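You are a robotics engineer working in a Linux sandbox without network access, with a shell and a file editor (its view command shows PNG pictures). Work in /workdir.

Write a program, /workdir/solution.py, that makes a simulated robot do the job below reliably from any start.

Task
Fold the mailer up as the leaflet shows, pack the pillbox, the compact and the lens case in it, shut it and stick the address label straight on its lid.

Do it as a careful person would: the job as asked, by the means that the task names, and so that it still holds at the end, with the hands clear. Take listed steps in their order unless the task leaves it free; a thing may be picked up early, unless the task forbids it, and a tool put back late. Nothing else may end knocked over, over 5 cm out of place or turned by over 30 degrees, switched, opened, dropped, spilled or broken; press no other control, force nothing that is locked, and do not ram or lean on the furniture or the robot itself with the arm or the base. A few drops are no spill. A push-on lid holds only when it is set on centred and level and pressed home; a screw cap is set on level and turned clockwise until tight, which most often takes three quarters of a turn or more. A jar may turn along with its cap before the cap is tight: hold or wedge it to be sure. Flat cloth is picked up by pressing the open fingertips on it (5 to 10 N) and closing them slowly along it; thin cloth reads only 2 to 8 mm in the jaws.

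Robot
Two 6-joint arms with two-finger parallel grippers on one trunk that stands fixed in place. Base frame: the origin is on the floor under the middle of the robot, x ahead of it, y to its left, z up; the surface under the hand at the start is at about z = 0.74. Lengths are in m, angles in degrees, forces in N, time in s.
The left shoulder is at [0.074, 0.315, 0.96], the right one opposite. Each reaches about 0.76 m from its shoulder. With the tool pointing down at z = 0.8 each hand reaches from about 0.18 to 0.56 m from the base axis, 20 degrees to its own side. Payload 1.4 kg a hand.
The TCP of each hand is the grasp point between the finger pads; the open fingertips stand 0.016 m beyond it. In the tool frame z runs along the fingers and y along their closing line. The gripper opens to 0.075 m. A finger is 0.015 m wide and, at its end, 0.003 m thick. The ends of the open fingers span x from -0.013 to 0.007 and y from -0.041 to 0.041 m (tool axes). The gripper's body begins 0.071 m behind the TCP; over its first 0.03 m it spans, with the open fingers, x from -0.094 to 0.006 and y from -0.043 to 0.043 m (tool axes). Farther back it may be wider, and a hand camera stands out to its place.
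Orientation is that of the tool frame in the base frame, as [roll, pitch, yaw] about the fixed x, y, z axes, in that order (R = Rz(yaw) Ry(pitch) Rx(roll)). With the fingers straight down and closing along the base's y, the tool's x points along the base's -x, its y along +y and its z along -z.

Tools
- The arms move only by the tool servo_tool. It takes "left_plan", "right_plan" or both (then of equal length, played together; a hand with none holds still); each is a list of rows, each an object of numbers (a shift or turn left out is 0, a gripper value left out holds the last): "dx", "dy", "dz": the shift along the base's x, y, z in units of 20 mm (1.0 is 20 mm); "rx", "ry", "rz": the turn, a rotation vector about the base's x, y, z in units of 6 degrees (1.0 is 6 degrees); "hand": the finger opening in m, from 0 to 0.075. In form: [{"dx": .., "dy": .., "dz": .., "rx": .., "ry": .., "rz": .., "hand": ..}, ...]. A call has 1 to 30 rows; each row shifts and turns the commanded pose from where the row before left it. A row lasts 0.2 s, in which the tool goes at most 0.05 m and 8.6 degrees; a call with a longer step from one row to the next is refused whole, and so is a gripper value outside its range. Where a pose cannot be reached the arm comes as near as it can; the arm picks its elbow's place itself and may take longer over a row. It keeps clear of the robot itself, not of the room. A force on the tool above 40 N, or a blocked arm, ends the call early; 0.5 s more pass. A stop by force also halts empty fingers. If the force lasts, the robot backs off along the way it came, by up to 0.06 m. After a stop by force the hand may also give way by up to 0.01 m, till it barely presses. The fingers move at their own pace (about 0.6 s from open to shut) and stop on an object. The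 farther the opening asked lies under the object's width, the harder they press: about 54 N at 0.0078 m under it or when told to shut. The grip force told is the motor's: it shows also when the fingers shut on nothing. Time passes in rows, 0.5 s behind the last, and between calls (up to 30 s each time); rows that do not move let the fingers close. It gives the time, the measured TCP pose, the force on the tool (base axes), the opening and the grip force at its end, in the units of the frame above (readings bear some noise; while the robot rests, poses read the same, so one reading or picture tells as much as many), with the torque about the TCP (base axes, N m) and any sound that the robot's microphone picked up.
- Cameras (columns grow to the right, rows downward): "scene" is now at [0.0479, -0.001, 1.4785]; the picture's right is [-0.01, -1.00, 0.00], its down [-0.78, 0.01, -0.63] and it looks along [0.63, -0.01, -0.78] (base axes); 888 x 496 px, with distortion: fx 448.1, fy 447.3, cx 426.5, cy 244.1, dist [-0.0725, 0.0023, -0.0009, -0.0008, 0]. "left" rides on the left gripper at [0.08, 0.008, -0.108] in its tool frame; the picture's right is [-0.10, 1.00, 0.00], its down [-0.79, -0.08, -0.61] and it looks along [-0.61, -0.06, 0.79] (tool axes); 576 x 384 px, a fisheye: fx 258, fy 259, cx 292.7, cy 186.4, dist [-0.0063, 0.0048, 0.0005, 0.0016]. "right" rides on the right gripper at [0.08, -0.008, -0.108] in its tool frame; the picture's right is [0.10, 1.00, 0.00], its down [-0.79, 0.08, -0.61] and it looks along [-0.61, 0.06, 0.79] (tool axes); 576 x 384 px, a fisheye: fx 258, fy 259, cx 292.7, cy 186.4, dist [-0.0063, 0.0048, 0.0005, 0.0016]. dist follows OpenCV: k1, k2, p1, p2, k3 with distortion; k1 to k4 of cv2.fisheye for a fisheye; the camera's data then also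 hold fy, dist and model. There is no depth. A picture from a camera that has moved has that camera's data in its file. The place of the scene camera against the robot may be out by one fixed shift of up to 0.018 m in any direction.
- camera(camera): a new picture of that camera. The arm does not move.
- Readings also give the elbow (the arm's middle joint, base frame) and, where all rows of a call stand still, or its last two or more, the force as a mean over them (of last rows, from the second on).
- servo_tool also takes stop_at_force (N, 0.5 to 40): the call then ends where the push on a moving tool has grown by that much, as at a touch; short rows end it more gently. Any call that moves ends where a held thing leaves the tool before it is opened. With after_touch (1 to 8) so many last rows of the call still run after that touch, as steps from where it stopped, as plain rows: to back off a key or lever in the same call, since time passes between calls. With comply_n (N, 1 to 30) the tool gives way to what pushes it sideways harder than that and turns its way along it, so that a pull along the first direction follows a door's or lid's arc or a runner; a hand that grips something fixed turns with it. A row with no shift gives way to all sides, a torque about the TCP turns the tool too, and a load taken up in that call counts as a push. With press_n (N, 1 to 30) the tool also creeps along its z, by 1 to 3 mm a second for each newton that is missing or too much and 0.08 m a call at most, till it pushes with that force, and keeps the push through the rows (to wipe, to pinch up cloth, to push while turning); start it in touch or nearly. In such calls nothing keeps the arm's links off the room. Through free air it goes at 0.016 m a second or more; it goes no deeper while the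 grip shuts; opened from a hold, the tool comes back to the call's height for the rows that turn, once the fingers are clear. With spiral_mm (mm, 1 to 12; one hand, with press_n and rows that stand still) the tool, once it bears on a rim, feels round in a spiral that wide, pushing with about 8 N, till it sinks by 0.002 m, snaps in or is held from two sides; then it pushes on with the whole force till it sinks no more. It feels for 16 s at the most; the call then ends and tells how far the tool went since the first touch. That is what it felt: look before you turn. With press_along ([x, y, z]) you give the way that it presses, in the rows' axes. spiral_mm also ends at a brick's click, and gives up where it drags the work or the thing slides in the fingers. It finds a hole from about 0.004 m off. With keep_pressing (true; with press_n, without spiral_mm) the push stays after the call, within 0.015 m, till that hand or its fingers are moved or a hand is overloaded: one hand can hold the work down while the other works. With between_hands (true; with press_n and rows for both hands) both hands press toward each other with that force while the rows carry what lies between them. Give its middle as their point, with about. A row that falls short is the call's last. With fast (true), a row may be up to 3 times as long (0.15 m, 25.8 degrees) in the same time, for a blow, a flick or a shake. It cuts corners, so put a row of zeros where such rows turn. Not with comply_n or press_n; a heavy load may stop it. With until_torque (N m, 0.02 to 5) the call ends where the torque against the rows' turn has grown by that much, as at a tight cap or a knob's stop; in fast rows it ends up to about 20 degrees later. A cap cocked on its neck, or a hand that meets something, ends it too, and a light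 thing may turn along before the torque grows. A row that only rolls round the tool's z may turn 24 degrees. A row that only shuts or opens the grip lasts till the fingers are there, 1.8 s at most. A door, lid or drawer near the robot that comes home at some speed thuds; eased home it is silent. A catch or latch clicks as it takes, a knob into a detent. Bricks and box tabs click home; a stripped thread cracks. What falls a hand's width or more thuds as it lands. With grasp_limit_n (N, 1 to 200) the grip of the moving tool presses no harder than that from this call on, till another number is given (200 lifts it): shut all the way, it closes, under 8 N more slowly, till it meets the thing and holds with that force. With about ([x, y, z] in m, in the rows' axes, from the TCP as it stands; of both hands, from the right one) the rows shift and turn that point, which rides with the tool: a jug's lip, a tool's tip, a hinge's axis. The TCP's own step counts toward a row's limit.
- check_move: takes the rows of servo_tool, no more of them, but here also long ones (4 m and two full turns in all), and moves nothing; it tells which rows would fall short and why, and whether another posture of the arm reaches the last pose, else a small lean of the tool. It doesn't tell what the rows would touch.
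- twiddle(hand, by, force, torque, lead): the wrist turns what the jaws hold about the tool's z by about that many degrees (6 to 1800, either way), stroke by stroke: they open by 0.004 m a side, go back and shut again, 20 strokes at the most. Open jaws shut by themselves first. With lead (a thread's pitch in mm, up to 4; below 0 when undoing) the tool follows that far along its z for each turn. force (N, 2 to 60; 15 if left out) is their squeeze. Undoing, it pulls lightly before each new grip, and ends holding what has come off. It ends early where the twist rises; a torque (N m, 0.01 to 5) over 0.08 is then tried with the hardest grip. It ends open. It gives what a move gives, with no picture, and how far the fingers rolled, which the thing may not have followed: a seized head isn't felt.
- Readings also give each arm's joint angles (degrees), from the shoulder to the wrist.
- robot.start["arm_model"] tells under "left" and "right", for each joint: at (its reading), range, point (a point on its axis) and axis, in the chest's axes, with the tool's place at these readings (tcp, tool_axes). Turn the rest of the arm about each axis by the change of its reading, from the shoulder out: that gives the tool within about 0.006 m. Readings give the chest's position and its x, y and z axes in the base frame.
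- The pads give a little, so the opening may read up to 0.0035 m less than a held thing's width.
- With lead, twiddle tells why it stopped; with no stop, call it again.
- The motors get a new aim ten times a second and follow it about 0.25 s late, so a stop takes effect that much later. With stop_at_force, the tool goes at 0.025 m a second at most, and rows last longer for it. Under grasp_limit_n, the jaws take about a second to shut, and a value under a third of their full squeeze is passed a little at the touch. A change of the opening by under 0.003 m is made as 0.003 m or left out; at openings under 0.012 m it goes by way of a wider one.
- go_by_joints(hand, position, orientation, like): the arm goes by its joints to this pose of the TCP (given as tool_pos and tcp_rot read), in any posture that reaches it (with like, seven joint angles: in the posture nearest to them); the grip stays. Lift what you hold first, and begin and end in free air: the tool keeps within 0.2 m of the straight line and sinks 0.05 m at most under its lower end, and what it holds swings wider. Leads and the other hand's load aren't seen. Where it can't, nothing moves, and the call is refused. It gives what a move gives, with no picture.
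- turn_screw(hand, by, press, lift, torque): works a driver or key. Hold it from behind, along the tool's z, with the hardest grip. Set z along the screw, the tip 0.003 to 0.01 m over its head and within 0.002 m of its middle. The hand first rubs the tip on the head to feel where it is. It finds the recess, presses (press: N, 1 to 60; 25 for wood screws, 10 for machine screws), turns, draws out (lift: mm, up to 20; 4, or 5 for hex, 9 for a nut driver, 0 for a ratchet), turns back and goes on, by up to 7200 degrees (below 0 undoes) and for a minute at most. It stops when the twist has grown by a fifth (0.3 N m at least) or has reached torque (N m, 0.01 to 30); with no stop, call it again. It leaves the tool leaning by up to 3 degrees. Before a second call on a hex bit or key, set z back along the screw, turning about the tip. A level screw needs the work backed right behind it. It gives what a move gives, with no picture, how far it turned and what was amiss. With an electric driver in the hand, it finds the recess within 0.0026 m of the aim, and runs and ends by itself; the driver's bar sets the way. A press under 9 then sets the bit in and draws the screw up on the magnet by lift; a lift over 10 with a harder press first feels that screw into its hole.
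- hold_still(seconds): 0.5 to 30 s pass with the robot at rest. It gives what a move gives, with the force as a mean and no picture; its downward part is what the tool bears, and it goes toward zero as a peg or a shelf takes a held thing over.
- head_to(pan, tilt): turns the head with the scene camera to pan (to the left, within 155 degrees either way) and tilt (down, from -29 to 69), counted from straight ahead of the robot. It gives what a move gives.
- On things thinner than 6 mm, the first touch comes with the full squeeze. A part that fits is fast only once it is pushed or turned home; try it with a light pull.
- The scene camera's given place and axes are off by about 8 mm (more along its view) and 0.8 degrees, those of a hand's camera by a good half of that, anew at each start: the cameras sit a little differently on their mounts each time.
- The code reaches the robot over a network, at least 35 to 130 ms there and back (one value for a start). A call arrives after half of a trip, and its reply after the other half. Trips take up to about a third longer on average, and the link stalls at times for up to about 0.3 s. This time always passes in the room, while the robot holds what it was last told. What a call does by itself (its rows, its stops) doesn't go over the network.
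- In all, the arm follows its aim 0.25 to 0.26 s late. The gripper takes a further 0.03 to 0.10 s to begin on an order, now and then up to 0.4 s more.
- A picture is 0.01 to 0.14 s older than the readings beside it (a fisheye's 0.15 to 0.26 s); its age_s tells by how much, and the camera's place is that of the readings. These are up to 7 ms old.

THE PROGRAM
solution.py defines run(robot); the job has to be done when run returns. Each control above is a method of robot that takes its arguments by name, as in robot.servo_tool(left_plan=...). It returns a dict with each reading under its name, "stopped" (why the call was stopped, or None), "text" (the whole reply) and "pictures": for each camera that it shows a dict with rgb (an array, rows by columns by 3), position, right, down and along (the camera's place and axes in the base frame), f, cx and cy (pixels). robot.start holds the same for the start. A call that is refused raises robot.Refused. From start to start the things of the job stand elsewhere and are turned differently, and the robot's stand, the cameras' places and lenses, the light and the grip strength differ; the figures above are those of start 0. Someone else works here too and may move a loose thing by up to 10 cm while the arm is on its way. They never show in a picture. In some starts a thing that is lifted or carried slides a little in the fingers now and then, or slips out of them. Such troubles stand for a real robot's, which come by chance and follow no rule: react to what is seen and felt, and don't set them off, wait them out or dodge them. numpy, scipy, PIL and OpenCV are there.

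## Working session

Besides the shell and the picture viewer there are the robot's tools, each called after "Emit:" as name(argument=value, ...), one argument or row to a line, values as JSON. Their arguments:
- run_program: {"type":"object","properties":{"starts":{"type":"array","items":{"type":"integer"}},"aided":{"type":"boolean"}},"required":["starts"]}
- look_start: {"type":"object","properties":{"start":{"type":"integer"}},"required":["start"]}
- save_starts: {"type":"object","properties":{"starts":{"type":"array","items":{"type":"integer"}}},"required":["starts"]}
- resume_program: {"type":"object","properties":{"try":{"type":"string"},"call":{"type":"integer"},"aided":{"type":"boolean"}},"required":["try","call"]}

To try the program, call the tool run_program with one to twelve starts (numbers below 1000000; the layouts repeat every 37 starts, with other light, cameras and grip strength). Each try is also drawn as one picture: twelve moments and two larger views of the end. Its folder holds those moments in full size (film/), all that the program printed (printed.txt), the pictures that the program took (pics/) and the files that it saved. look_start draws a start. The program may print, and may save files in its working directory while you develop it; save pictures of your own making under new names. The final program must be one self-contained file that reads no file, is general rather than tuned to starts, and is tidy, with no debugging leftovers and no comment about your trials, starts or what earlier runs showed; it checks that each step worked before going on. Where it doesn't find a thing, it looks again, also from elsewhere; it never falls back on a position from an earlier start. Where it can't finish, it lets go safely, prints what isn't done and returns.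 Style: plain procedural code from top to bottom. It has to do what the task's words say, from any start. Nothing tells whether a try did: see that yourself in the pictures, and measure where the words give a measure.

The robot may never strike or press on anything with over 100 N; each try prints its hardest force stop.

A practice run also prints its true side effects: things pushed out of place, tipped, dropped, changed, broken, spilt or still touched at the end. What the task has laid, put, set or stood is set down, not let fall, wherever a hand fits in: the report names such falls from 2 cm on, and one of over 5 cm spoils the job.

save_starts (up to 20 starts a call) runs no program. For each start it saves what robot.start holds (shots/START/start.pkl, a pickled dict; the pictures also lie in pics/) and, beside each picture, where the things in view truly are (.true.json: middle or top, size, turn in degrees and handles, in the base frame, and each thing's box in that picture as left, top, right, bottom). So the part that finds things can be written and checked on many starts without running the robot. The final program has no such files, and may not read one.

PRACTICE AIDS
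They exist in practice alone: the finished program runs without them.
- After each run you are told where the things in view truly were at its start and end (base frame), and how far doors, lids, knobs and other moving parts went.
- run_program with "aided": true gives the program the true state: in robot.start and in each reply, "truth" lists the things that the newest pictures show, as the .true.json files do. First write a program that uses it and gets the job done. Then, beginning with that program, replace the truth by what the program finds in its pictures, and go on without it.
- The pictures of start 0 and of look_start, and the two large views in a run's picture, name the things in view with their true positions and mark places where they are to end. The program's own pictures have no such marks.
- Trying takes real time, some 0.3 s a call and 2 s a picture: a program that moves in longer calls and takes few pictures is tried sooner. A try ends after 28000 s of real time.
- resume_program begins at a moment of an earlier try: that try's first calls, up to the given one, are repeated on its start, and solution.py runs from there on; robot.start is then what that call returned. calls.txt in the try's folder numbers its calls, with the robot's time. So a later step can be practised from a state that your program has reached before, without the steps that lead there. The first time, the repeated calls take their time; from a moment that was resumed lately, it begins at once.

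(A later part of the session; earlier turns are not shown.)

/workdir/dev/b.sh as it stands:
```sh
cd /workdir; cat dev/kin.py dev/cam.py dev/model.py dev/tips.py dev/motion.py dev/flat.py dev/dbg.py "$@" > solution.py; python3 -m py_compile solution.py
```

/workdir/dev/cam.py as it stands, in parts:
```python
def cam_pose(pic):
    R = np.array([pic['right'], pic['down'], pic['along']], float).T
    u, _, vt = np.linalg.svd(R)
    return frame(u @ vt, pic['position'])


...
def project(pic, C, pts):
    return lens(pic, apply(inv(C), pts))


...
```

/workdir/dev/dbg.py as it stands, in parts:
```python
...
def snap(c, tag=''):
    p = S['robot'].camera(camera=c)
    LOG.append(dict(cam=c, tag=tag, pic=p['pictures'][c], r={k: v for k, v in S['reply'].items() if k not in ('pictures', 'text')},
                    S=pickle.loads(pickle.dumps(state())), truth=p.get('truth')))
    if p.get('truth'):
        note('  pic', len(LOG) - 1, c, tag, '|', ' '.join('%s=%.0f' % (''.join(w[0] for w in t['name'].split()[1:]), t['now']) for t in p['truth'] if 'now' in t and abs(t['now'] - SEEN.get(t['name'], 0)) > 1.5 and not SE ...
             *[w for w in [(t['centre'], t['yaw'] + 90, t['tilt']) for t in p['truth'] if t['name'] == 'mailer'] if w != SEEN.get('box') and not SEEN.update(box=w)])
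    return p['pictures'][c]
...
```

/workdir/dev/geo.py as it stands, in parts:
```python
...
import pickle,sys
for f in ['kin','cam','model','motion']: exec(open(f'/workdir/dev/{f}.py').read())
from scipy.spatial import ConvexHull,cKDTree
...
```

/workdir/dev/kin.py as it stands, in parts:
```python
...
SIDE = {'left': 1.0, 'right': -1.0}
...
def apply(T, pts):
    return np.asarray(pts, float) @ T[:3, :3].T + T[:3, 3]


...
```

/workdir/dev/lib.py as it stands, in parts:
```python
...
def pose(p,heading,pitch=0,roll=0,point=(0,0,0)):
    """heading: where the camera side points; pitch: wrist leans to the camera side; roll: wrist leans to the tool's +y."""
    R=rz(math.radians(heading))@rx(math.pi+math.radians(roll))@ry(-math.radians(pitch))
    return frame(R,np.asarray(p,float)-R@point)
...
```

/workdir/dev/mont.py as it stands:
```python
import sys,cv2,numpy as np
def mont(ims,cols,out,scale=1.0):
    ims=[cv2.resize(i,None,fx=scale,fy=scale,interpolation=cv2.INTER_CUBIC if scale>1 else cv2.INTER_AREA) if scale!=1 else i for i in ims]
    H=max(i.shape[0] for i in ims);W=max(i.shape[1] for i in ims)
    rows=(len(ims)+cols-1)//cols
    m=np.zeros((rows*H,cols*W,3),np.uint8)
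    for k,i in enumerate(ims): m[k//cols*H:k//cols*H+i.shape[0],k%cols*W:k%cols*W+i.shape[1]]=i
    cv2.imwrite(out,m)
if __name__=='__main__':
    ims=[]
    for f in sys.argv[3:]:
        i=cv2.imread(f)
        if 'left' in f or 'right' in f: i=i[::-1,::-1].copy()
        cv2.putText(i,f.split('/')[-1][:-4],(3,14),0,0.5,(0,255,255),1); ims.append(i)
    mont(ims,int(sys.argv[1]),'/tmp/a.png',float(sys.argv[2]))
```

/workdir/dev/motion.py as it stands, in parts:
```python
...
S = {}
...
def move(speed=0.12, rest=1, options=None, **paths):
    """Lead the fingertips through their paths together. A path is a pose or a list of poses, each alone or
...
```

View /tmp/a.png

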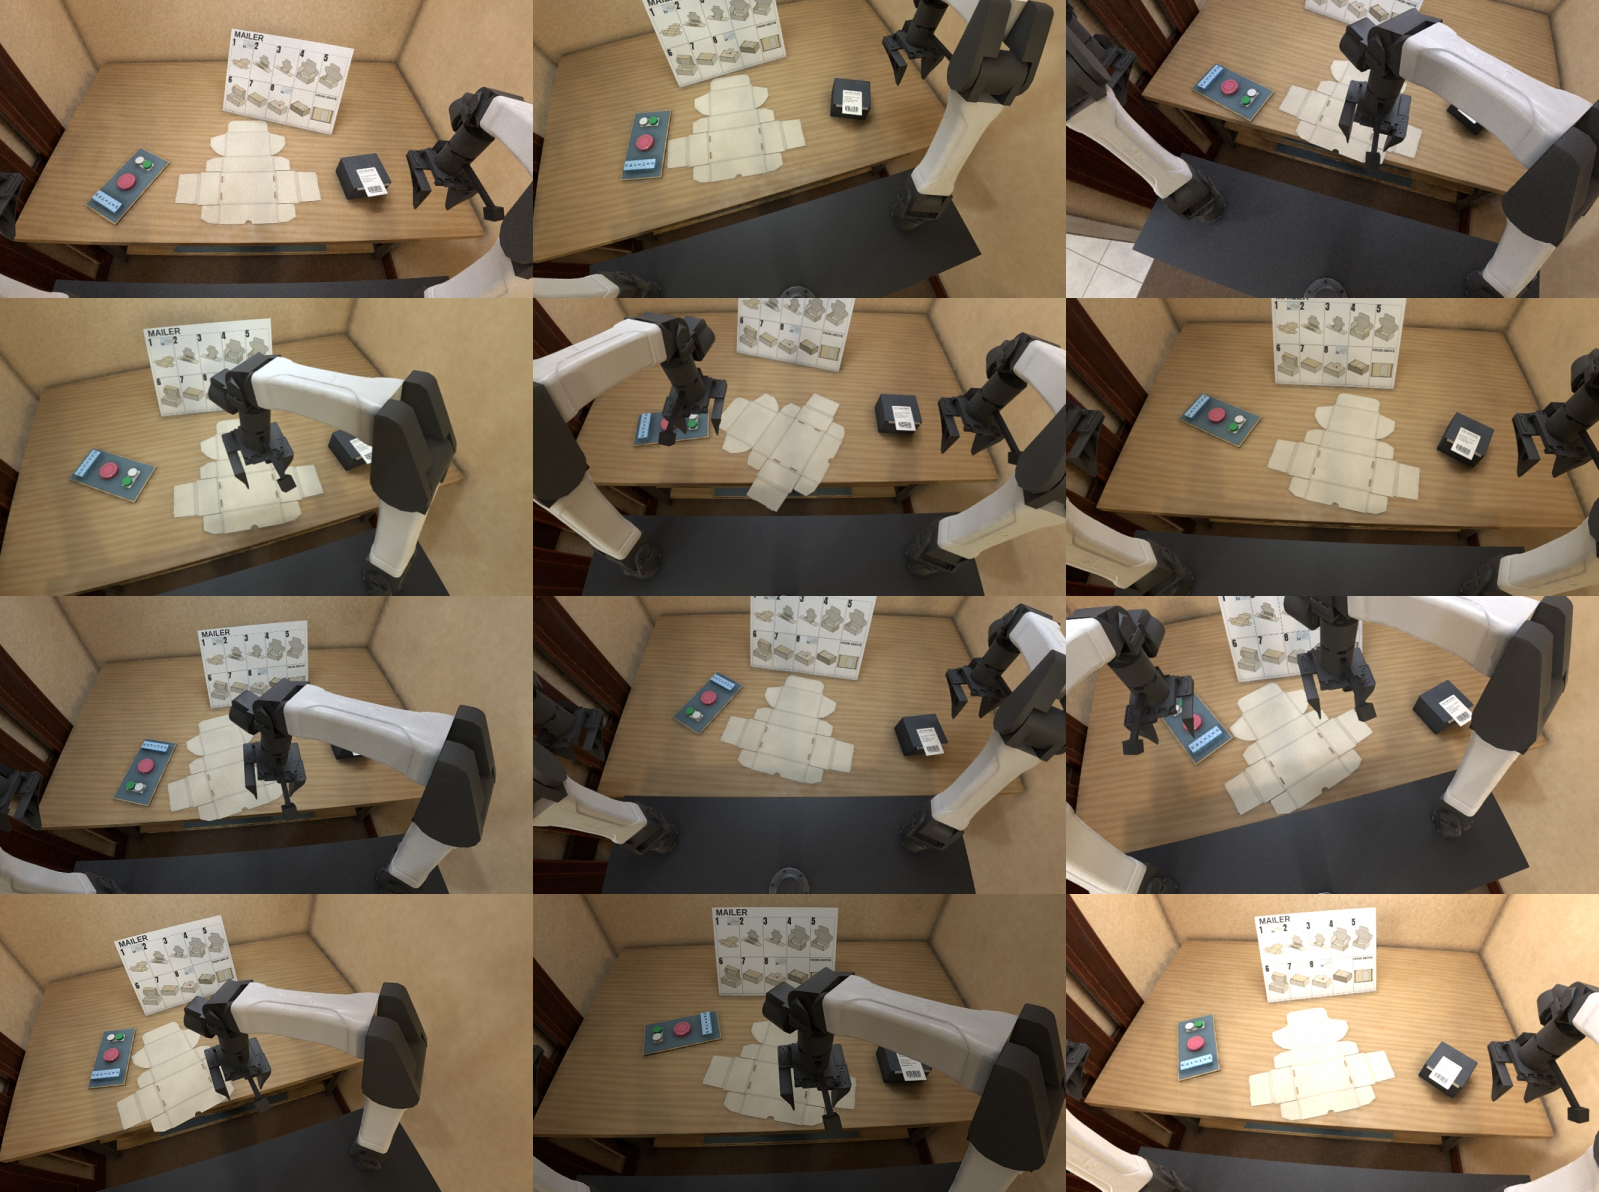

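```bash
cd /workdir; python3 -c "
import pickle,numpy as np
np.set_printoptions(precision=3,suppress=True)
for h in ('left','right'):
    P=np.array([[*(s:=pickle.load(open('shots/%d/start.pkl'%i,'rb')))[h+'_tool_pos'],*(np.array(s[h+'_tcp_rot'])%360),s[h+'_gripper_width']] for i in range(37)])
    print(h,P.min(0),P.max(0))
"
cat > dev/exp47.py <<'E'
FROM=''
def work():
    r=S['robot']
    move(0.2,**{h:pose((0.22,0.52*SIDE[h],0.95),180) for h in SIDE})
    S['reply']=r.head_to(pan=0,tilt=56)
    snap('scene','first')
E
sh dev/b.sh dev/lib.py dev/act.py dev/paths.py dev/exp47.py
```

```text
left [  0.209   0.106   0.951 178.2     0.    178.5     0.075] [  0.36    0.616   1.027 181.4   359.9   181.1     0.075]
right [  0.264  -0.484   0.949 178.5     0.    179.      0.075] [  0.376   0.004   1.007 181.7   359.9   181.4     0.075]
```

Emit:
run_program(
  starts=[1,2,3,4,5,6],
  aided=true,
)

```text
start 1: the program crashed; ended at 0 s after 1 calls; force stops 0; side effects: none; picture: runs/072_start1/film.png
truly, at the start (base frame, m): mailer middle [0.467, -0.1, 0.741], turned -35.0 degrees; pillbox middle [0.566, 0.264, 0.759], turned -82.0 degrees; mailer inside top [0.47, -0.097, 0.743], turned -35.0 degrees; compact middle [0.486, 0.253, 0.758], turned -82.0 degrees; lens case middle [0.407, 0.241, 0.758], turned -82.0 degrees; address label middle [0.466, -0.494, 0.815], turned -92.0 degrees; mailer left front ear middle [0.328, -0.109, 0.741], turned to -0.0 degrees (shut 90.0, open 0.0); mailer left inner wall middle [0.312, 0.007, 0.741], turned to 0.0 degrees (shut 90.0, open 0.0); mailer left wall top middle [0.34, -0.012, 0.741], turned to 0.0 degrees (shut 90.0, open 0.0); mailer front wall middle [0.418, -0.172, 0.741], turned to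 0.0 degrees (shut 90.0, open 0.0); mailer left outer wall middle [0.369, -0.032, 0.741], turned to -0.0 degrees (shut 90.0, open 0.0); mailer left back ear middle [0.426, 0.033, 0.741], turned to 0.0 degrees (shut 90.0, open 0.0); mailer left lid wing middle [0.484, 0.101, 0.741], turned to 0.0 degrees (shut 90.0, open 0.0); lost property board middle [0.481, 0.252, 0.745], turned -82.0 degrees; mailer right front ear middle [0.509, -0.234, 0.741], turned to -0.0 degrees (shut 90.0, open 0.0); mailer back wall middle [0.517, -0.028, 0.741], turned to -0.0 degrees (shut 90.0, open 0.0)
truly, at the end (base frame, m): mailer middle [0.467, -0.1, 0.741], turned -35.0 degrees; pillbox middle [0.566, 0.264, 0.759], turned -82.0 degrees; mailer inside top [0.47, -0.097, 0.743], turned -35.0 degrees; compact middle [0.486, 0.253, 0.758], turned -82.0 degrees; lens case middle [0.407, 0.241, 0.758], turned -82.0 degrees; address label middle [0.466, -0.494, 0.815], turned -92.0 degrees; mailer left front ear middle [0.328, -0.109, 0.741], turned to -0.0 degrees (shut 90.0, open 0.0); mailer left inner wall middle [0.312, 0.007, 0.741], turned to 0.0 degrees (shut 90.0, open 0.0); mailer left wall top middle [0.34, -0.012, 0.741], turned to 0.0 degrees (shut 90.0, open 0.0); mailer front wall middle [0.418, -0.172, 0.741], turned to 0.0 degrees (shut 90.0, open 0.0); mailer left outer wall middle [0.369, -0.032, 0.741], turned to -0.0 degrees (shut 90.0, open 0.0); mailer left back ear middle [0.426, 0.033, 0.741], turned to 0.0 degrees (shut 90.0, open 0.0); mailer left lid wing middle [0.484, 0.101, 0.741], turned to 0.0 degrees (shut 90.0, open 0.0); lost property board middle [0.481, 0.252, 0.745], turned -82.0 degrees; mailer right front ear middle [0.509, -0.234, 0.741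], turned to -0.0 degrees (shut 90.0, open 0.0); mailer back wall middle [0.517, -0.028, 0.741], turned to -0.0 degrees (shut 90.0, open 0.0)
truly, parts that move: mailer left front ear turns from 90 (shut) to 0 (open) degrees: -0 at the start, -0 to -0 on the way, -0 at the end; mailer left inner wall turns from 90 (shut) to 0 (open) degrees: 0 at the start, 0 to 0 on the way, 0 at the end; mailer left wall top turns from 90 (shut) to 0 (open) degrees: 0 at the start, 0 to 0 on the way, 0 at the end; mailer front wall turns from 90 (shut) to 0 (open) degrees: 0 at the start, 0 to 0 on the way, 0 at the end; mailer left outer wall turns from 90 (shut) to 0 (open) degrees: -0 at the start, -0 to -0 on the way, -0 at the end; mailer left back ear turns from 90 (shut) to 0 (open) degrees: 0 at the start, 0 to 0 on the way, 0 at the end; mailer left lid wing turns from 90 (shut) to 0 (open) degrees: 0 at the start, 0 to 0 on the way, 0 at the end; mailer right front ear turns from 90 (shut) to 0 (open) degrees: -0 at the start, -0 to -0 on the way, -0 at the end
Traceback (most recent call last):
  File "solution.py", line 602, in run
    try: work()
         ~~~~^^
  File "solution.py", line 848, in work
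    move(0.2,**{h:pose((0.22,0.52*SIDE[h],0.95),180) for h in SIDE})
    ~~~~^^^^^^^^^^^^^^^^^^^^^^^^^^^^^^^^^^^^^^^^^^^^^^^^^^^^^^^^^^^^
  File "solution.py", line 426, in move
    return send(rows, **(options or {}))
  File "solution.py", line 374, in send
    reply = S['reply'] = S['robot'].servo_tool(**plans, **options)
                         ~~~~~~~~~~~~~~~~~~~~~^^^^^^^^^^^^^^^^^^^^
Refused: 0.0751 is not a number from 0 to 0.075

start 2: the program ran to its end; ended at 3 s after 3 calls; force stops 0; side effects: none; picture: runs/072_start2/film.png
truly, at the start (base frame, m): mailer middle [0.443, 0.011, 0.741], turned -142.0 degrees; pillbox middle [0.622, 0.494, 0.759], turned 12.0 degrees; mailer inside top [0.445, 0.008, 0.743], turned -142.0 degrees; compact middle [0.638, 0.416, 0.758], turned 12.0 degrees; lens case middle [0.654, 0.337, 0.758], turned 12.0 degrees; address label middle [0.476, -0.362, 0.815], turned -75.0 degrees; label feeder middle [0.513, -0.352, 0.777], turned -75.0 degrees; mailer right lid wing middle [0.472, -0.188, 0.741], turned to 0.0 degrees (shut 90.0, open 0.0); mailer right inner wall middle [0.294, -0.106, 0.741], turned to 0.0 degrees (shut 90.0, open 0.0); mailer right back ear middle [0.41, -0.125, 0.741], turned to 0.0 degrees (shut 90.0, open 0.0); mailer right wall top middle [0.321, -0.084, 0.741], turned to 0.0 degrees (shut 90.0, open 0.0); mailer right outer wall middle [0.349, -0.063, 0.741], turned to -0.0 degrees (shut 90.0, open 0.0); mailer tuck flap middle [0.602, -0.191, 0.741], turned to -0.0 degrees (shut 90.0, open 0.0); mailer lid middle [0.551, -0.126, 0.741], turned to -0.0 degrees (shut 90.0, open 0.0)
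truly, at the end (base frame, m): mailer middle [0.443, 0.011, 0.741], turned -142.0 degrees; pillbox middle [0.622, 0.494, 0.759], turned 12.0 degrees; mailer inside top [0.445, 0.008, 0.743], turned -142.0 degrees; compact middle [0.638, 0.416, 0.758], turned 12.0 degrees; lens case middle [0.654, 0.337, 0.758], turned 12.0 degrees; address label middle [0.476, -0.362, 0.815], turned -75.0 degrees; label feeder middle [0.513, -0.352, 0.777], turned -75.0 degrees
truly, parts that move: mailer right lid wing turns from 90 (shut) to 0 (open) degrees: 0 at the start, 0 to 0 on the way, 0 at the end; mailer right inner wall turns from 90 (shut) to 0 (open) degrees: 0 at the start, 0 to 0 on the way, 0 at the end; mailer right back ear turns from 90 (shut) to 0 (open) degrees: 0 at the start, 0 to 0 on the way, 0 at the end; mailer right wall top turns from 90 (shut) to 0 (open) degrees: 0 at the start, 0 to 0 on the way, 0 at the end; mailer right outer wall turns from 90 (shut) to 0 (open) degrees: -0 at the start, -0 to -0 on the way, -0 at the end; mailer tuck flap turns from 90 (shut) to 0 (open) degrees: -0 at the start, -0 to -0 on the way, -0 at the end; mailer lid turns from 90 (shut) to 0 (open) degrees: -0 at the start, -0 to -0 on the way, -0 at the end

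start 3: the program ran to its end; ended at 3 s after 3 calls; force stops 0; side effects: none; picture: runs/072_start3/film.png
truly, at the start (base frame, m): mailer middle [0.438, 0.052, 0.741], turned -97.0 degrees; pillbox middle [0.44, 0.349, 0.759], turned 78.0 degrees; mailer inside top [0.442, 0.051, 0.743], turned -97.0 degrees; compact middle [0.518, 0.333, 0.758], turned 78.0 degrees; lens case middle [0.596, 0.316, 0.758], turned 78.0 degrees; address label middle [0.429, -0.335, 0.815], turned -115.0 degrees; label feeder middle [0.464, -0.35, 0.777], turned -115.0 degrees; mailer right inner wall middle [0.416, -0.136, 0.741], turned to 0.0 degrees (shut 90.0, open 0.0); mailer right wall top middle [0.42, -0.102, 0.741], turned to 0.0 degrees (shut 90.0, open 0.0); mailer right outer wall middle [0.424, -0.068, 0.741], turned to -0.0 degrees (shut 90.0, open 0.0)
truly, at the end (base frame, m): mailer middle [0.438, 0.052, 0.741], turned -97.0 degrees; pillbox middle [0.44, 0.349, 0.759], turned 78.0 degrees; mailer inside top [0.442, 0.051, 0.743], turned -97.0 degrees; compact middle [0.518, 0.333, 0.758], turned 78.0 degrees; lens case middle [0.596, 0.316, 0.758], turned 78.0 degrees; address label middle [0.429, -0.335, 0.815], turned -115.0 degrees; label feeder middle [0.464, -0.35, 0.777], turned -115.0 degrees; lost property board middle [0.523, 0.332, 0.745], turned 78.0 degrees; mailer left inner wall middle [0.46, 0.239, 0.741], turned to 0.0 degrees (shut 90.0, open 0.0); mailer left front ear middle [0.365, 0.171, 0.741], turned to -0.0 degrees (shut 90.0, open 0.0)
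truly, parts that move: mailer right inner wall turns from 90 (shut) to 0 (open) degrees: 0 at the start, 0 to 0 on the way, 0 at the end; mailer right wall top turns from 90 (shut) to 0 (open) degrees: 0 at the start, 0 to 0 on the way, 0 at the end; mailer right outer wall turns from 90 (shut) to 0 (open) degrees: -0 at the start, -0 to -0 on the way, -0 at the end; mailer left inner wall turns from 90 (shut) to 0 (open) degrees: 0 at the start, 0 to 0 on the way, 0 at the end; mailer left front ear turns from 90 (shut) to 0 (open) degrees: -0 at the start, -0 to -0 on the way, -0 at the end

start 4: the program crashed; ended at 0 s after 1 calls; force stops 0; side effects: none; picture: runs/072_start4/film.png
truly, at the start (base frame, m): mailer middle [0.459, -0.221, 0.741], turned -63.0 degrees; pillbox middle [0.509, 0.158, 0.759], turned 139.0 degrees; mailer inside top [0.463, -0.219, 0.743], turned -63.0 degrees; compact middle [0.561, 0.219, 0.758], turned 139.0 degrees; lens case middle [0.614, 0.279, 0.758], turned 139.0 degrees; address label middle [0.47, -0.498, 0.815], turned -108.0 degrees; mailer front wall middle [0.382, -0.261, 0.741], turned to 0.0 degrees (shut 90.0, open 0.0); mailer left front ear middle [0.332, -0.163, 0.741], turned to -0.0 degrees (shut 90.0, open 0.0); mailer left outer wall middle [0.404, -0.114, 0.741], turned to -0.0 degrees (shut 90.0, open 0.0); mailer right front ear middle [0.433, -0.358, 0.741], turned to -0.0 degrees (shut 90.0, open 0.0); mailer left wall top middle [0.388, -0.083, 0.741], turned to 0.0 degrees (shut 90.0, open 0.0); mailer right outer wall middle [0.515, -0.327, 0.741], turned to -0.0 degrees (shut 90.0, open 0.0); mailer back wall middle [0.538, -0.18, 0.741], turned to -0.0 degrees (shut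 90.0, open 0.0); mailer left inner wall middle [0.372, -0.053, 0.741], turned to 0.0 degrees (shut 90.0, open 0.0); mailer left back ear middle [0.485, -0.083, 0.741], turned to 0.0 degrees (shut 90.0, open 0.0); mailer right wall top middle [0.531, -0.358, 0.741], turned to 0.0 degrees (shut 90.0, open 0.0)
truly, at the end (base frame, m): mailer middle [0.459, -0.221, 0.741], turned -63.0 degrees; pillbox middle [0.509, 0.158, 0.759], turned 139.0 degrees; mailer inside top [0.463, -0.219, 0.743], turned -63.0 degrees; compact middle [0.561, 0.219, 0.758], turned 139.0 degrees; lens case middle [0.614, 0.279, 0.758], turned 139.0 degrees; address label middle [0.47, -0.498, 0.815], turned -108.0 degrees; mailer front wall middle [0.382, -0.261, 0.741], turned to 0.0 degrees (shut 90.0, open 0.0); mailer left front ear middle [0.332, -0.163, 0.741], turned to -0.0 degrees (shut 90.0, open 0.0); mailer left outer wall middle [0.404, -0.114, 0.741], turned to -0.0 degrees (shut 90.0, open 0.0); mailer right front ear middle [0.433, -0.358, 0.741], turned to -0.0 degrees (shut 90.0, open 0.0); mailer left wall top middle [0.388, -0.083, 0.741], turned to 0.0 degrees (shut 90.0, open 0.0); mailer right outer wall middle [0.515, -0.327, 0.741], turned to -0.0 degrees (shut 90.0, open 0.0); mailer back wall middle [0.538, -0.18, 0.741], turned to -0.0 degrees (shut 90.0, open 0.0); mailer left inner wall middle [0.372, -0.053, 0.741], turned to 0.0 degrees (shut 90.0, open 0.0); mailer left back ear middle [0.485, -0.083, 0.741], turned to 0.0 degrees (shut 90.0, open 0.0); mailer right wall top middle [0.531, -0.358, 0.741], turned to 0.0 degrees (shut 90.0, open 0.0)
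truly, parts that move: mailer front wall turns from 90 (shut) to 0 (open) degrees: 0 at the start, 0 to 0 on the way, 0 at the end; mailer left front ear turns from 90 (shut) to 0 (open) degrees: -0 at the start, -0 to -0 on the way, -0 at the end; mailer left outer wall turns from 90 (shut) to 0 (open) degrees: -0 at the start, -0 to -0 on the way, -0 at the end; mailer right front ear turns from 90 (shut) to 0 (open) degrees: -0 at the start, -0 to -0 on the way, -0 at the end; mailer left wall top turns from 90 (shut) to 0 (open) degrees: 0 at the start, 0 to 0 on the way, 0 at the end; mailer right outer wall turns from 90 (shut) to 0 (open) degrees: -0 at the start, -0 to -0 on the way, -0 at the end; mailer back wall turns from 90 (shut) to 0 (open) degrees: -0 at the start, -0 to -0 on the way, -0 at the end; mailer left inner wall turns from 90 (shut) to 0 (open) degrees: 0 at the start, 0 to 0 on the way, 0 at the end
Traceback (most recent call last):
  File "solution.py", line 602, in run
    try: work()
         ~~~~^^
  File "solution.py", line 848, in work
    move(0.2,**{h:pose((0.22,0.52*SIDE[h],0.95),180) for h in SIDE})
    ~~~~^^^^^^^^^^^^^^^^^^^^^^^^^^^^^^^^^^^^^^^^^^^^^^^^^^^^^^^^^^^^
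  File "solution.py", line 426, in move
    return send(rows, **(options or {}))
  File "solution.py", line 374, in send
    reply = S['reply'] = S['robot'].servo_tool(**plans, **options)
                         ~~~~~~~~~~~~~~~~~~~~~^^^^^^^^^^^^^^^^^^^^
Refused: 0.0751 is not a number from 0 to 0.075

start 5: the program ran to its end; ended at 4 s after 3 calls; force stops 0; side effects: none; picture: runs/072_start5/film.png
truly, at the start (base frame, m): mailer middle [0.413, -0.009, 0.741], turned -66.0 degrees; pillbox middle [0.539, 0.242, 0.759], turned -146.0 degrees; mailer inside top [0.417, -0.008, 0.743], turned -66.0 degrees; compact middle [0.494, 0.308, 0.758], turned -146.0 degrees; lens case middle [0.45, 0.375, 0.758], turned -146.0 degrees; address label middle [0.376, -0.458, 0.815], turned -82.0 degrees; mailer front wall middle [0.333, -0.044, 0.741], turned to 0.0 degrees (shut 90.0, open 0.0); mailer right front ear middle [0.378, -0.145, 0.741], turned to -0.0 degrees (shut 90.0, open 0.0); mailer right outer wall middle [0.461, -0.119, 0.741], turned to -0.0 degrees (shut 90.0, open 0.0); mailer right wall top middle [0.475, -0.151, 0.741], turned to 0.0 degrees (shut 90.0, open 0.0); mailer left front ear middle [0.29, 0.057, 0.741], turned to -0.0 degrees (shut 90.0, open 0.0); mailer right inner wall middle [0.489, -0.183, 0.741], turned to 0.0 degrees (shut 90.0, open 0.0); mailer left outer wall middle [0.365, 0.101, 0.741], turned to -0.0 degrees (shut 90.0, open 0.0); mailer right back ear middle [0.537, -0.075, 0.741], turned to 0.0 degrees (shut 90.0, open 0.0); mailer back wall middle [0.494, 0.026, 0.741], turned to -0.0 degrees (shut 90.0, open 0.0); mailer left wall top middle [0.351, 0.133, 0.741], turned to 0.0 degrees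 (shut 90.0, open 0.0)
truly, at the end (base frame, m): mailer middle [0.413, -0.009, 0.741], turned -66.0 degrees; pillbox middle [0.539, 0.242, 0.759], turned -146.0 degrees; mailer inside top [0.417, -0.008, 0.743], turned -66.0 degrees; compact middle [0.494, 0.308, 0.758], turned -146.0 degrees; lens case middle [0.45, 0.375, 0.758], turned -146.0 degrees; address label middle [0.376, -0.458, 0.815], turned -82.0 degrees; label feeder middle [0.414, -0.452, 0.777], turned -82.0 degrees; lost property board middle [0.492, 0.312, 0.745], turned -146.0 degrees; mailer left inner wall middle [0.338, 0.164, 0.741], turned to 0.0 degrees (shut 90.0, open 0.0)
truly, parts that move: mailer front wall turns from 90 (shut) to 0 (open) degrees: 0 at the start, 0 to 0 on the way, 0 at the end; mailer right front ear turns from 90 (shut) to 0 (open) degrees: -0 at the start, -0 to -0 on the way, -0 at the end; mailer right outer wall turns from 90 (shut) to 0 (open) degrees: -0 at the start, -0 to -0 on the way, -0 at the end; mailer right wall top turns from 90 (shut) to 0 (open) degrees: 0 at the start, 0 to 0 on the way, 0 at the end; mailer left front ear turns from 90 (shut) to 0 (open) degrees: -0 at the start, -0 to -0 on the way, -0 at the end; mailer right inner wall turns from 90 (shut) to 0 (open) degrees: 0 at the start, 0 to 0 on the way, 0 at the end; mailer left outer wall turns from 90 (shut) to 0 (open) degrees: -0 at the start, -0 to -0 on the way, -0 at the end; mailer right back ear turns from 90 (shut) to 0 (open) degrees: 0 at the start, 0 to 0 on the way, 0 at the end

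start 6: the program ran to its end; ended at 5 s after 3 calls; force stops 0; side effects: none; picture: runs/072_start6/film.png
truly, at the start (base frame, m): mailer middle [0.439, 0.063, 0.741], turned -96.0 degrees; pillbox middle [0.456, 0.541, 0.759], turned -14.0 degrees; mailer inside top [0.443, 0.063, 0.743], turned -96.0 degrees; compact middle [0.438, 0.464, 0.758], turned -14.0 degrees; lens case middle [0.419, 0.386, 0.758], turned -14.0 degrees; address label middle [0.539, -0.284, 0.815], turned -123.0 degrees; mailer right front ear middle [0.341, -0.037, 0.741], turned to -0.0 degrees (shut 90.0, open 0.0); mailer front wall middle [0.352, 0.072, 0.741], turned to -0.0 degrees (shut 90.0, open 0.0); mailer right outer wall middle [0.426, -0.056, 0.741], turned to -0.0 degrees (shut 90.0, open 0.0); mailer right wall top middle [0.423, -0.091, 0.741], turned to 0.0 degrees (shut 90.0, open 0.0); mailer right inner wall middle [0.419, -0.125, 0.741], turned to 0.0 degrees (shut 90.0, open 0.0); mailer left front ear middle [0.365, 0.182, 0.741], turned to -0.0 degrees (shut 90.0, open 0.0); mailer right back ear middle [0.514, -0.056, 0.741], turned to 0.0 degrees (shut 90.0, open 0.0); mailer left outer wall middle [0.452, 0.182, 0.741], turned to -0.0 degrees (shut 90.0, open 0.0); mailer back wall middle [0.527, 0.054, 0.741], turned to -0.0 degrees (shut 90.0, open 0.0); lost property board middle [0.436, 0.459, 0.745], turned -14.0 degrees
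truly, at the end (base frame, m): mailer middle [0.439, 0.063, 0.741], turned -96.0 degrees; pillbox middle [0.456, 0.541, 0.759], turned -14.0 degrees; mailer inside top [0.443, 0.063, 0.743], turned -96.0 degrees; compact middle [0.438, 0.464, 0.758], turned -14.0 degrees; lens case middle [0.419, 0.386, 0.758], turned -14.0 degrees; address label middle [0.539, -0.284, 0.815], turned -123.0 degrees; lost property board middle [0.436, 0.459, 0.745], turned -14.0 degrees; mailer left inner wall middle [0.459, 0.251, 0.741], turned to 0.0 degrees (shut 90.0, open 0.0); mailer left front ear middle [0.365, 0.182, 0.741], turned to -0.0 degrees (shut 90.0, open 0.0)
truly, parts that move: mailer right front ear turns from 90 (shut) to 0 (open) degrees: -0 at the start, -0 to -0 on the way, -0 at the end; mailer front wall turns from 90 (shut) to 0 (open) degrees: -0 at the start, -0 to -0 on the way, -0 at the end; mailer right outer wall turns from 90 (shut) to 0 (open) degrees: -0 at the start, -0 to -0 on the way, -0 at the end; mailer right wall top turns from 90 (shut) to 0 (open) degrees: 0 at the start, 0 to 0 on the way, 0 at the end; mailer right inner wall turns from 90 (shut) to 0 (open) degrees: 0 at the start, 0 to 0 on the way, 0 at the end; mailer left front ear turns from 90 (shut) to 0 (open) degrees: -0 at the start, -0 to -0 on the way, -0 at the end; mailer right back ear turns from 90 (shut) to 0 (open) degrees: 0 at the start, 0 to 0 on the way, 0 at the end; mailer left outer wall turns from 90 (shut) to 0 (open) degrees: -0 at the start, -0 to -0 on the way, -0 at the end
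```

```bash
cd /workdir; ls -ld --time-style=full-iso runs/07[2-9]*/log.pkl
```

```text
-rw-r--r-- 1 agent agent       5 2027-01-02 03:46:46.798434430 +0000 runs/072_start1/log.pkl
-rw-r--r-- 1 agent agent 1326874 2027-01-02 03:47:06.139565514 +0000 runs/072_start2/log.pkl
-rw-r--r-- 1 agent agent 1328108 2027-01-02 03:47:03.146829953 +0000 runs/072_start3/log.pkl
-rw-r--r-- 1 agent agent       5 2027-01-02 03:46:46.962890038 +0000 runs/072_start4/log.pkl
-rw-r--r-- 1 agent agent 1327664 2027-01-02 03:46:50.364130681 +0000 runs/072_start5/log.pkl
-rw-r--r-- 1 agent agent 1327838 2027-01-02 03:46:50.626251338 +0000 runs/072_start6/log.pkl
```

```bash
cd /workdir; grep -l "mark('drag')" dev/exp*.py; cat $(grep -l "mark('drag')" dev/exp*.py | tail -1) | head -30; cut -c1-200 runs/021_start0/log.txt | head -30; cat runs/008_start0/log.txt | cut -c1-200 | tail -22
```

```text
dev/exp9.py
FROM='008_start0/state_cal'
exec(open('/workdir/dev/exp8.py').read().split('def work')[0].split('\n',1)[1])
def tb():
    m=[t for t in LOG[-1]['truth'] if t['name']=='mailer'][0]
    return np.array(m['centre'][:2]+[m['yaw']])
def work():
    B=S['box'];h='left'
    for F,g,pitch,speed,moves in ((8,0.06,20,0.03,[(-0.05,0),(0,0.04),(0.04,-0.04)]),(3,0.0,20,0.08,[(-0.04,0),(0,0.04),(0.04,-0.04)]),(8,0.06,45,0.1,[(-0.04,0),(0,0.04),(0.02,-0.04)])):
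        note('DRAG',F,g,pitch,speed)
        hold=lambda z:B@pose((0.0,0.0,z),140,pitch,0)
        move(left=[(hold(0.05),g),hold(0.015)])
        move(left=[hold(0.002),(None,None,(0,0,-F))],speed=0.03)
        snap(h)
        for d in moves:
            a=tb();p=where(h)[:3,3];d=np.r_[d,0]
            f=unit(d)*0.5*F+(0,0,-F)
            move(left=[(None,None,f),frame(None,d)@wanted(h),(None,None,(0,0,-F))],speed=speed)
            snap(h);note('finger',(where(h)[:3,3]-p)*1000,'card',(tb()-a)*(1000,1000,1))
        move(left=[(None,None,NO_PUSH),frame(None,(0,0,0.08))@wanted(h)])
        B=refit(h)
    mark('drag')
    hold=lambda z:B@pose((0.085,0.0,z),110,35,0)
    move(left=[(hold(0.06),0.06),hold(0.015)]);settle('left')
    move(left=[hold(0.002),(None,None,(0,0,-20))],speed=0.03);tell('hold','left')
    move(right=B@pose((-0.1,-0.12,0.1),240))
    pry('right',(-0.1195,-0.025),270,1,20,6,10,0.063,(3,6,9,12,16,20,25,30,35,40))
    snap('scene')
    mark('lift')
69 DRAG 8 0.06 20 0.03
76   pic 0 left  |  ([0.463, 0.016, 0.741], 1.0, 0)
79   pic 1 left  |  ([0.429, 0.018, 0.741], 0.0, 0)
79 finger [-49.8   3.4  -0.6] card [-34.   2.  -1.]
82   pic 2 left  |  ([0.425, 0.04, 0.741], -2.0, 0)
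82 finger [-5.4 32.1 -0.2] card [-4. 22. -2.]
85   pic 3 left  |  ([0.458, 0.015, 0.741], 0.0, 0)
85 finger [ 48.7 -36.2   0.6] card [ 33. -25.   2.]
87   pic 4 left  |  ([0.458, 0.015, 0.741], 0.0, 0)
87 fit 262 0.94 [450.   20.4 740.7] [-0.   0.4 -0. ]
87 DRAG 3 0.0 20 0.08
91   pic 5 left  |  ([0.458, 0.015, 0.741], 0.0, 0)
93   pic 6 left  |  ([0.444, 0.016, 0.741], 0.0, 0)
93 finger [-35.3   2.5  -0.5] card [-14.   1.   0.]
95   pic 7 left  |  ([0.441, 0.029, 0.741], -2.0, 0)
95 finger [-5.3 33.2 -0.4] card [-3. 13. -2.]
97   pic 8 left  |  ([0.456, 0.018, 0.741], -1.0, 0)
97 finger [ 47.1 -33.6   0.8] card [ 15. -11.   1.]
99   pic 9 left  |  ([0.456, 0.018, 0.742], -1.0, 0)
99 fit 266 0.92 [446.9  23.8 741.3] [ 0.2  0.5 -0.5]
99 DRAG 8 0.06 45 0.1
103   pic 10 left  |  ([0.458, 0.016, 0.741], -1.0, 0)
105   pic 11 left  |  ([0.445, 0.019, 0.741], 0.0, 0)
105 finger [-42.5   8.4  -0.9] card [-13.   3.   1.]
107   pic 12 left  |  ([0.445, 0.019, 0.742], 0.0, 0)
107 finger [-2.1 45.  -0.2] card [0. 0. 0.]
109   pic 13 left  |  ([0.454, 0.007, 0.741], 1.0, 0)
109 finger [ 33.  -53.7   0.8] card [  9. -12.   1.]
111   pic 14 left  |  ([0.454, 0.007, 0.741], 1.0, 0)
111 fit 304 0.97 [445.7  11.2 739. ] [0.2 0.4 1.4]
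67 left offset [ 0.2  0.   0.4  2.2 -1.1  1.4] play [1.8 2.  0.8 0.8 1.9 0.5] eye [ 1.2  5.  -4.8] [-0.2  0.4 -0. ]
67 right offset [-0.1 -0.4  1.1  0.9 -0.7  2. ] play [1.6 1.4 0.6 0.6 1.5 0.7] eye [ 7.1 -4.5 -3.2] [ 0.4 -0.3 -0.2]
67 calibration rms 0.6569309905932017 [455.5  20.  741.5]
69 MARK cal 69.2
79 above left at [19.7 45.9 18.3] off [-0.3  0.9 -1.7] F [-1.2, 2.1, 1.7] g 0.0
80 hold left at [20.1 46.3  2.7] off [0.1 1.3 1.2] F [0.9, 1.5, 14.2] g 0.0
90 above right at [-135.7  -40.6   14.5] off [-0.7 -0.6 -0.5] F [5.3, 4.3, -4.8] g 0.0
91 table right at [-137.8  -42.8    0.6] off [-2.8 -2.8  2.1] F [1.0, 0.9, 9.2] g 0.0
91   pic 12 right  |  ([0.463, 0.016, 0.741], 1.0, 0)
91   pic 13 scene  |  ([0.463, 0.016, 0.741], 1.0, 0)
93 edge right at [-136.1  -44.4    0.7] off [-14.1  -4.4   2.2] F [-10.4, -6.4, 8.9] g 0.0
93   pic 14 right  |  ([0.463, 0.016, 0.741], 1.0, 0)
95 lift right at [-117.5  -38.3   14.3] off [3.  1.7 4.5] F [-0.4, -0.1, -3.7] g 0.0
95   pic 15 right  |  ([0.463, 0.016, 0.741], 1.0, 0)
96 lift right at [-111.9  -32.1   25.5] off [5.7 7.9 4.8] F [-1.4, 0.1, -5.4] g 0.0
96   pic 16 right  |  ([0.463, 0.016, 0.741], 1.0, 0)
98 lift right at [-107.6  -32.7   35.1] off [5.2 7.3 4.1] F [-1.0, 0.4, -6.0] g 0.0
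98   pic 17 right  |  ([0.463, 0.016, 0.741], 1.0, 0)
100 lift right at [-98.2 -35.5  47.3] off [4.2 4.5 2.9] F [0.0, 0.2, -6.3] g 0.0
100   pic 18 right  |  ([0.463, 0.016, 0.741], 1.0, 0)
100   pic 19 scene  |  ([0.463, 0.016, 0.741], 1.0, 0)
101 MARK lift 101.2
```

```bash
cd /workdir; cat > dev/data.py <<'E'
# dev only: collect pictures with truth from the runs
import pickle,glob,sys,numpy as np
SHORT={'front wall':'front','back wall':'back','lid':'lid','tuck flap':'tuck'}
for _s in ('left','right'):
    for a,b in (('front ear','front ear'),('back ear','back ear'),('lid wing','wing'),('outer wall','outer'),('wall top','top'),('inner wall','inner')): SHORT[_s+' '+a]=_s+' '+b
def load(run): return pickle.load(open(glob.glob('/workdir/runs/%s*/log.pkl'%run)[0],'rb'))
def angles(e): return {SHORT[t['name'][7:]]:t['now'] for t in e['truth'] or [] if t['name'][7:] in SHORT and 'now' in t}
E
python3 - <<'E'
import sys;sys.path.append('/workdir/dev')
from data import *
for r in ('028','032','048','050','056','059','061','062','065','066','071'):
    L=load(r);print(r,[(i,e['tag'],len(angles(e))) for i,e in enumerate(L) if e['cam']=='scene'])
E
```

```text
028 [(7, 'held', 10), (8, 'moved', 10), (9, 'lift 5 66', 10), (10, 'lift 20 55', 10), (11, 'lift 40 40', 10), (12, 'lift 60 24', 10), (13, 'lift 76 10', 10), (14, 'no holder', 9), (15, 'lift 88 2', 9), (16, 'lift 98 -5', 9), (17, 'lift 108 -12', 9), (18, 'down', 9), (19, 'over', 9), (20, 'open', 9), (21, 'end', 9)]
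032 [(0, 'moved', 10), (1, 'lift', 10), (2, 'hold2', 10), (3, 'top', 10), (4, 'dwelt', 10), (5, 'back at 80', 10), (6, 'down', 10), (7, 'moved', 10), (8, 'holder', 10), (9, 'push', 10), (10, 'dwelt', 10), (11, 'free', 10), (17, 'pried', 8), (23, 'pried', 8)]
048 [(0, '', 10), (1, 'holder', 10), (2, 'push', 10), (3, 'push', 10), (4, 'push', 10), (5, 'push', 10), (6, 'dwelt', 10), (7, 'free', 8), (16, 'pried', 8), (25, 'pried', 8)]
050 [(0, '', 8), (1, 'holder', 10), (4, 'side done', 10), (5, 'holder', 10), (8, 'side done', 10)]
056 [(0, '', 12), (1, 'free', 11), (2, 'off', 11), (3, 'holder', 11), (6, 'free', 11), (13, 'done', 8)]
059 [(0, '', 10), (7, 'done', 8)]
061 [(0, '', 8), (1, 'pillbox', 8), (4, 'pillbox', 8), (5, '', 8), (6, 'compact', 8), (9, 'compact', 8), (10, '', 8), (11, 'lens case', 8), (14, 'lens case', 8), (15, '', 8), (16, 'packed', 8)]
062 [(0, '', 8), (2, 'held', 10), (4, 'wing', 10), (6, 'wing', 10), (7, 'left wing', 10), (8, 'free', 9), (10, 'held', 9), (12, 'wing', 10), (14, 'wing', 10), (15, 'right wing', 10), (16, 'twist', 10), (17, 'twist', 10), (19, 'twisted', 8)]
065 [(0, 'twist', 10), (14, 'in', 11)]
066 [(15, 'shut', 9), (16, 'later', 9)]
071 [(0, '', 12)]
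```

```bash
cd /workdir; python3 - <<'E'
import sys;sys.path.append('/workdir/dev')
from data import *
from mont import mont
for f in ['kin','cam']: exec(open(f'/workdir/dev/{f}.py').read())
ims=[]
for r,i in (('028',8),('032',11),('048',7),('048',25),('050',8),('056',2),('059',7),('061',16),('062',8),('062',15),('066',16),('071',0)):
    e=load(r)[i];im=e['pic']['rgb'][...,::-1];B=e['S']['box']
    u,v=project(e['pic'],cam_pose(e['pic']),apply(B,(0.03,0,0.04))).astype(int)
    im=cv2.resize(im[v-96:v+96,u-144:u+144],None,fx=1.8,fy=1.8,interpolation=cv2.INTER_CUBIC)
    cv2.putText(im,r+' '+e['tag'],(3,14),0,0.55,(0,255,255),1);ims.append(im)
    print(r,i,{k:round(v) for k,v in angles(e).items()})
mont(ims,3,'/tmp/a.png',1.0)
E
```

```text
028 8 {'front': 66, 'right front ear': 0, 'right outer': 0, 'right top': 0, 'left front ear': 0, 'right inner': 0, 'back': 1, 'right back ear': 0, 'left outer': 0, 'left top': 0}
032 11 {'front': 82, 'right front ear': -1, 'right outer': 0, 'back': 67, 'right back ear': 0, 'lid': 0, 'right wing': 0, 'right top': 0, 'left front ear': -1, 'right inner': 0}
048 7 {'left inner': 0, 'right inner': 0, 'right front ear': -42, 'left top': 0, 'left front ear': -42, 'right top': 0, 'left outer': 0, 'right outer': 0}
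048 25 {'left inner': 49, 'right inner': 50, 'left front ear': -42, 'left top': 1, 'right top': 1, 'right front ear': -42, 'left outer': 0, 'right outer': 0}
050 8 {'left inner': 49, 'right inner': 49, 'left front ear': 94, 'right front ear': 95, 'left top': 1, 'right top': 1, 'left outer': 0, 'right outer': 0, 'left back ear': 86, 'right back ear': 89}
056 2 {'right top': 92, 'right wing': -1, 'right inner': 87, 'right outer': 90, 'right front ear': 90, 'left wing': -1, 'lid': -1, 'left inner': 48, 'front': 88, 'back': 88, 'left top': 1}
059 7 {'right top': 92, 'right wing': -1, 'left front ear': 90, 'left top': 88, 'right outer': 90, 'left wing': -1, 'left outer': 90, 'right inner': 87}
061 16 {'left wing': -1, 'left top': 88, 'right top': 92, 'right wing': -1, 'left outer': 90, 'right outer': 90, 'left inner': 91, 'right inner': 87}
062 8 {'left wing': 88, 'left top': 88, 'tuck': -1, 'left outer': 90, 'left back ear': 90, 'lid': 0, 'left inner': 91, 'right wing': -1, 'left front ear': 90}
062 15 {'tuck': 2, 'lid': -1, 'left wing': 88, 'right wing': 87, 'left top': 88, 'back': 90, 'left inner': 91, 'left outer': 90, 'right top': 92, 'left front ear': 90}
066 16 {'right top': 92, 'left top': 88, 'right outer': 90, 'left outer': 90, 'right inner': 87, 'right wing': 89, 'left inner': 91, 'left wing': 89, 'tuck': 90}
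071 0 {'right top': 92, 'lid': 90, 'tuck': 90, 'front': 89, 'right inner': 87, 'right outer': 90, 'left top': 88, 'back': 91, 'left wing': 89, 'left front ear': 90, 'left inner': 91, 'left outer': 90}
```

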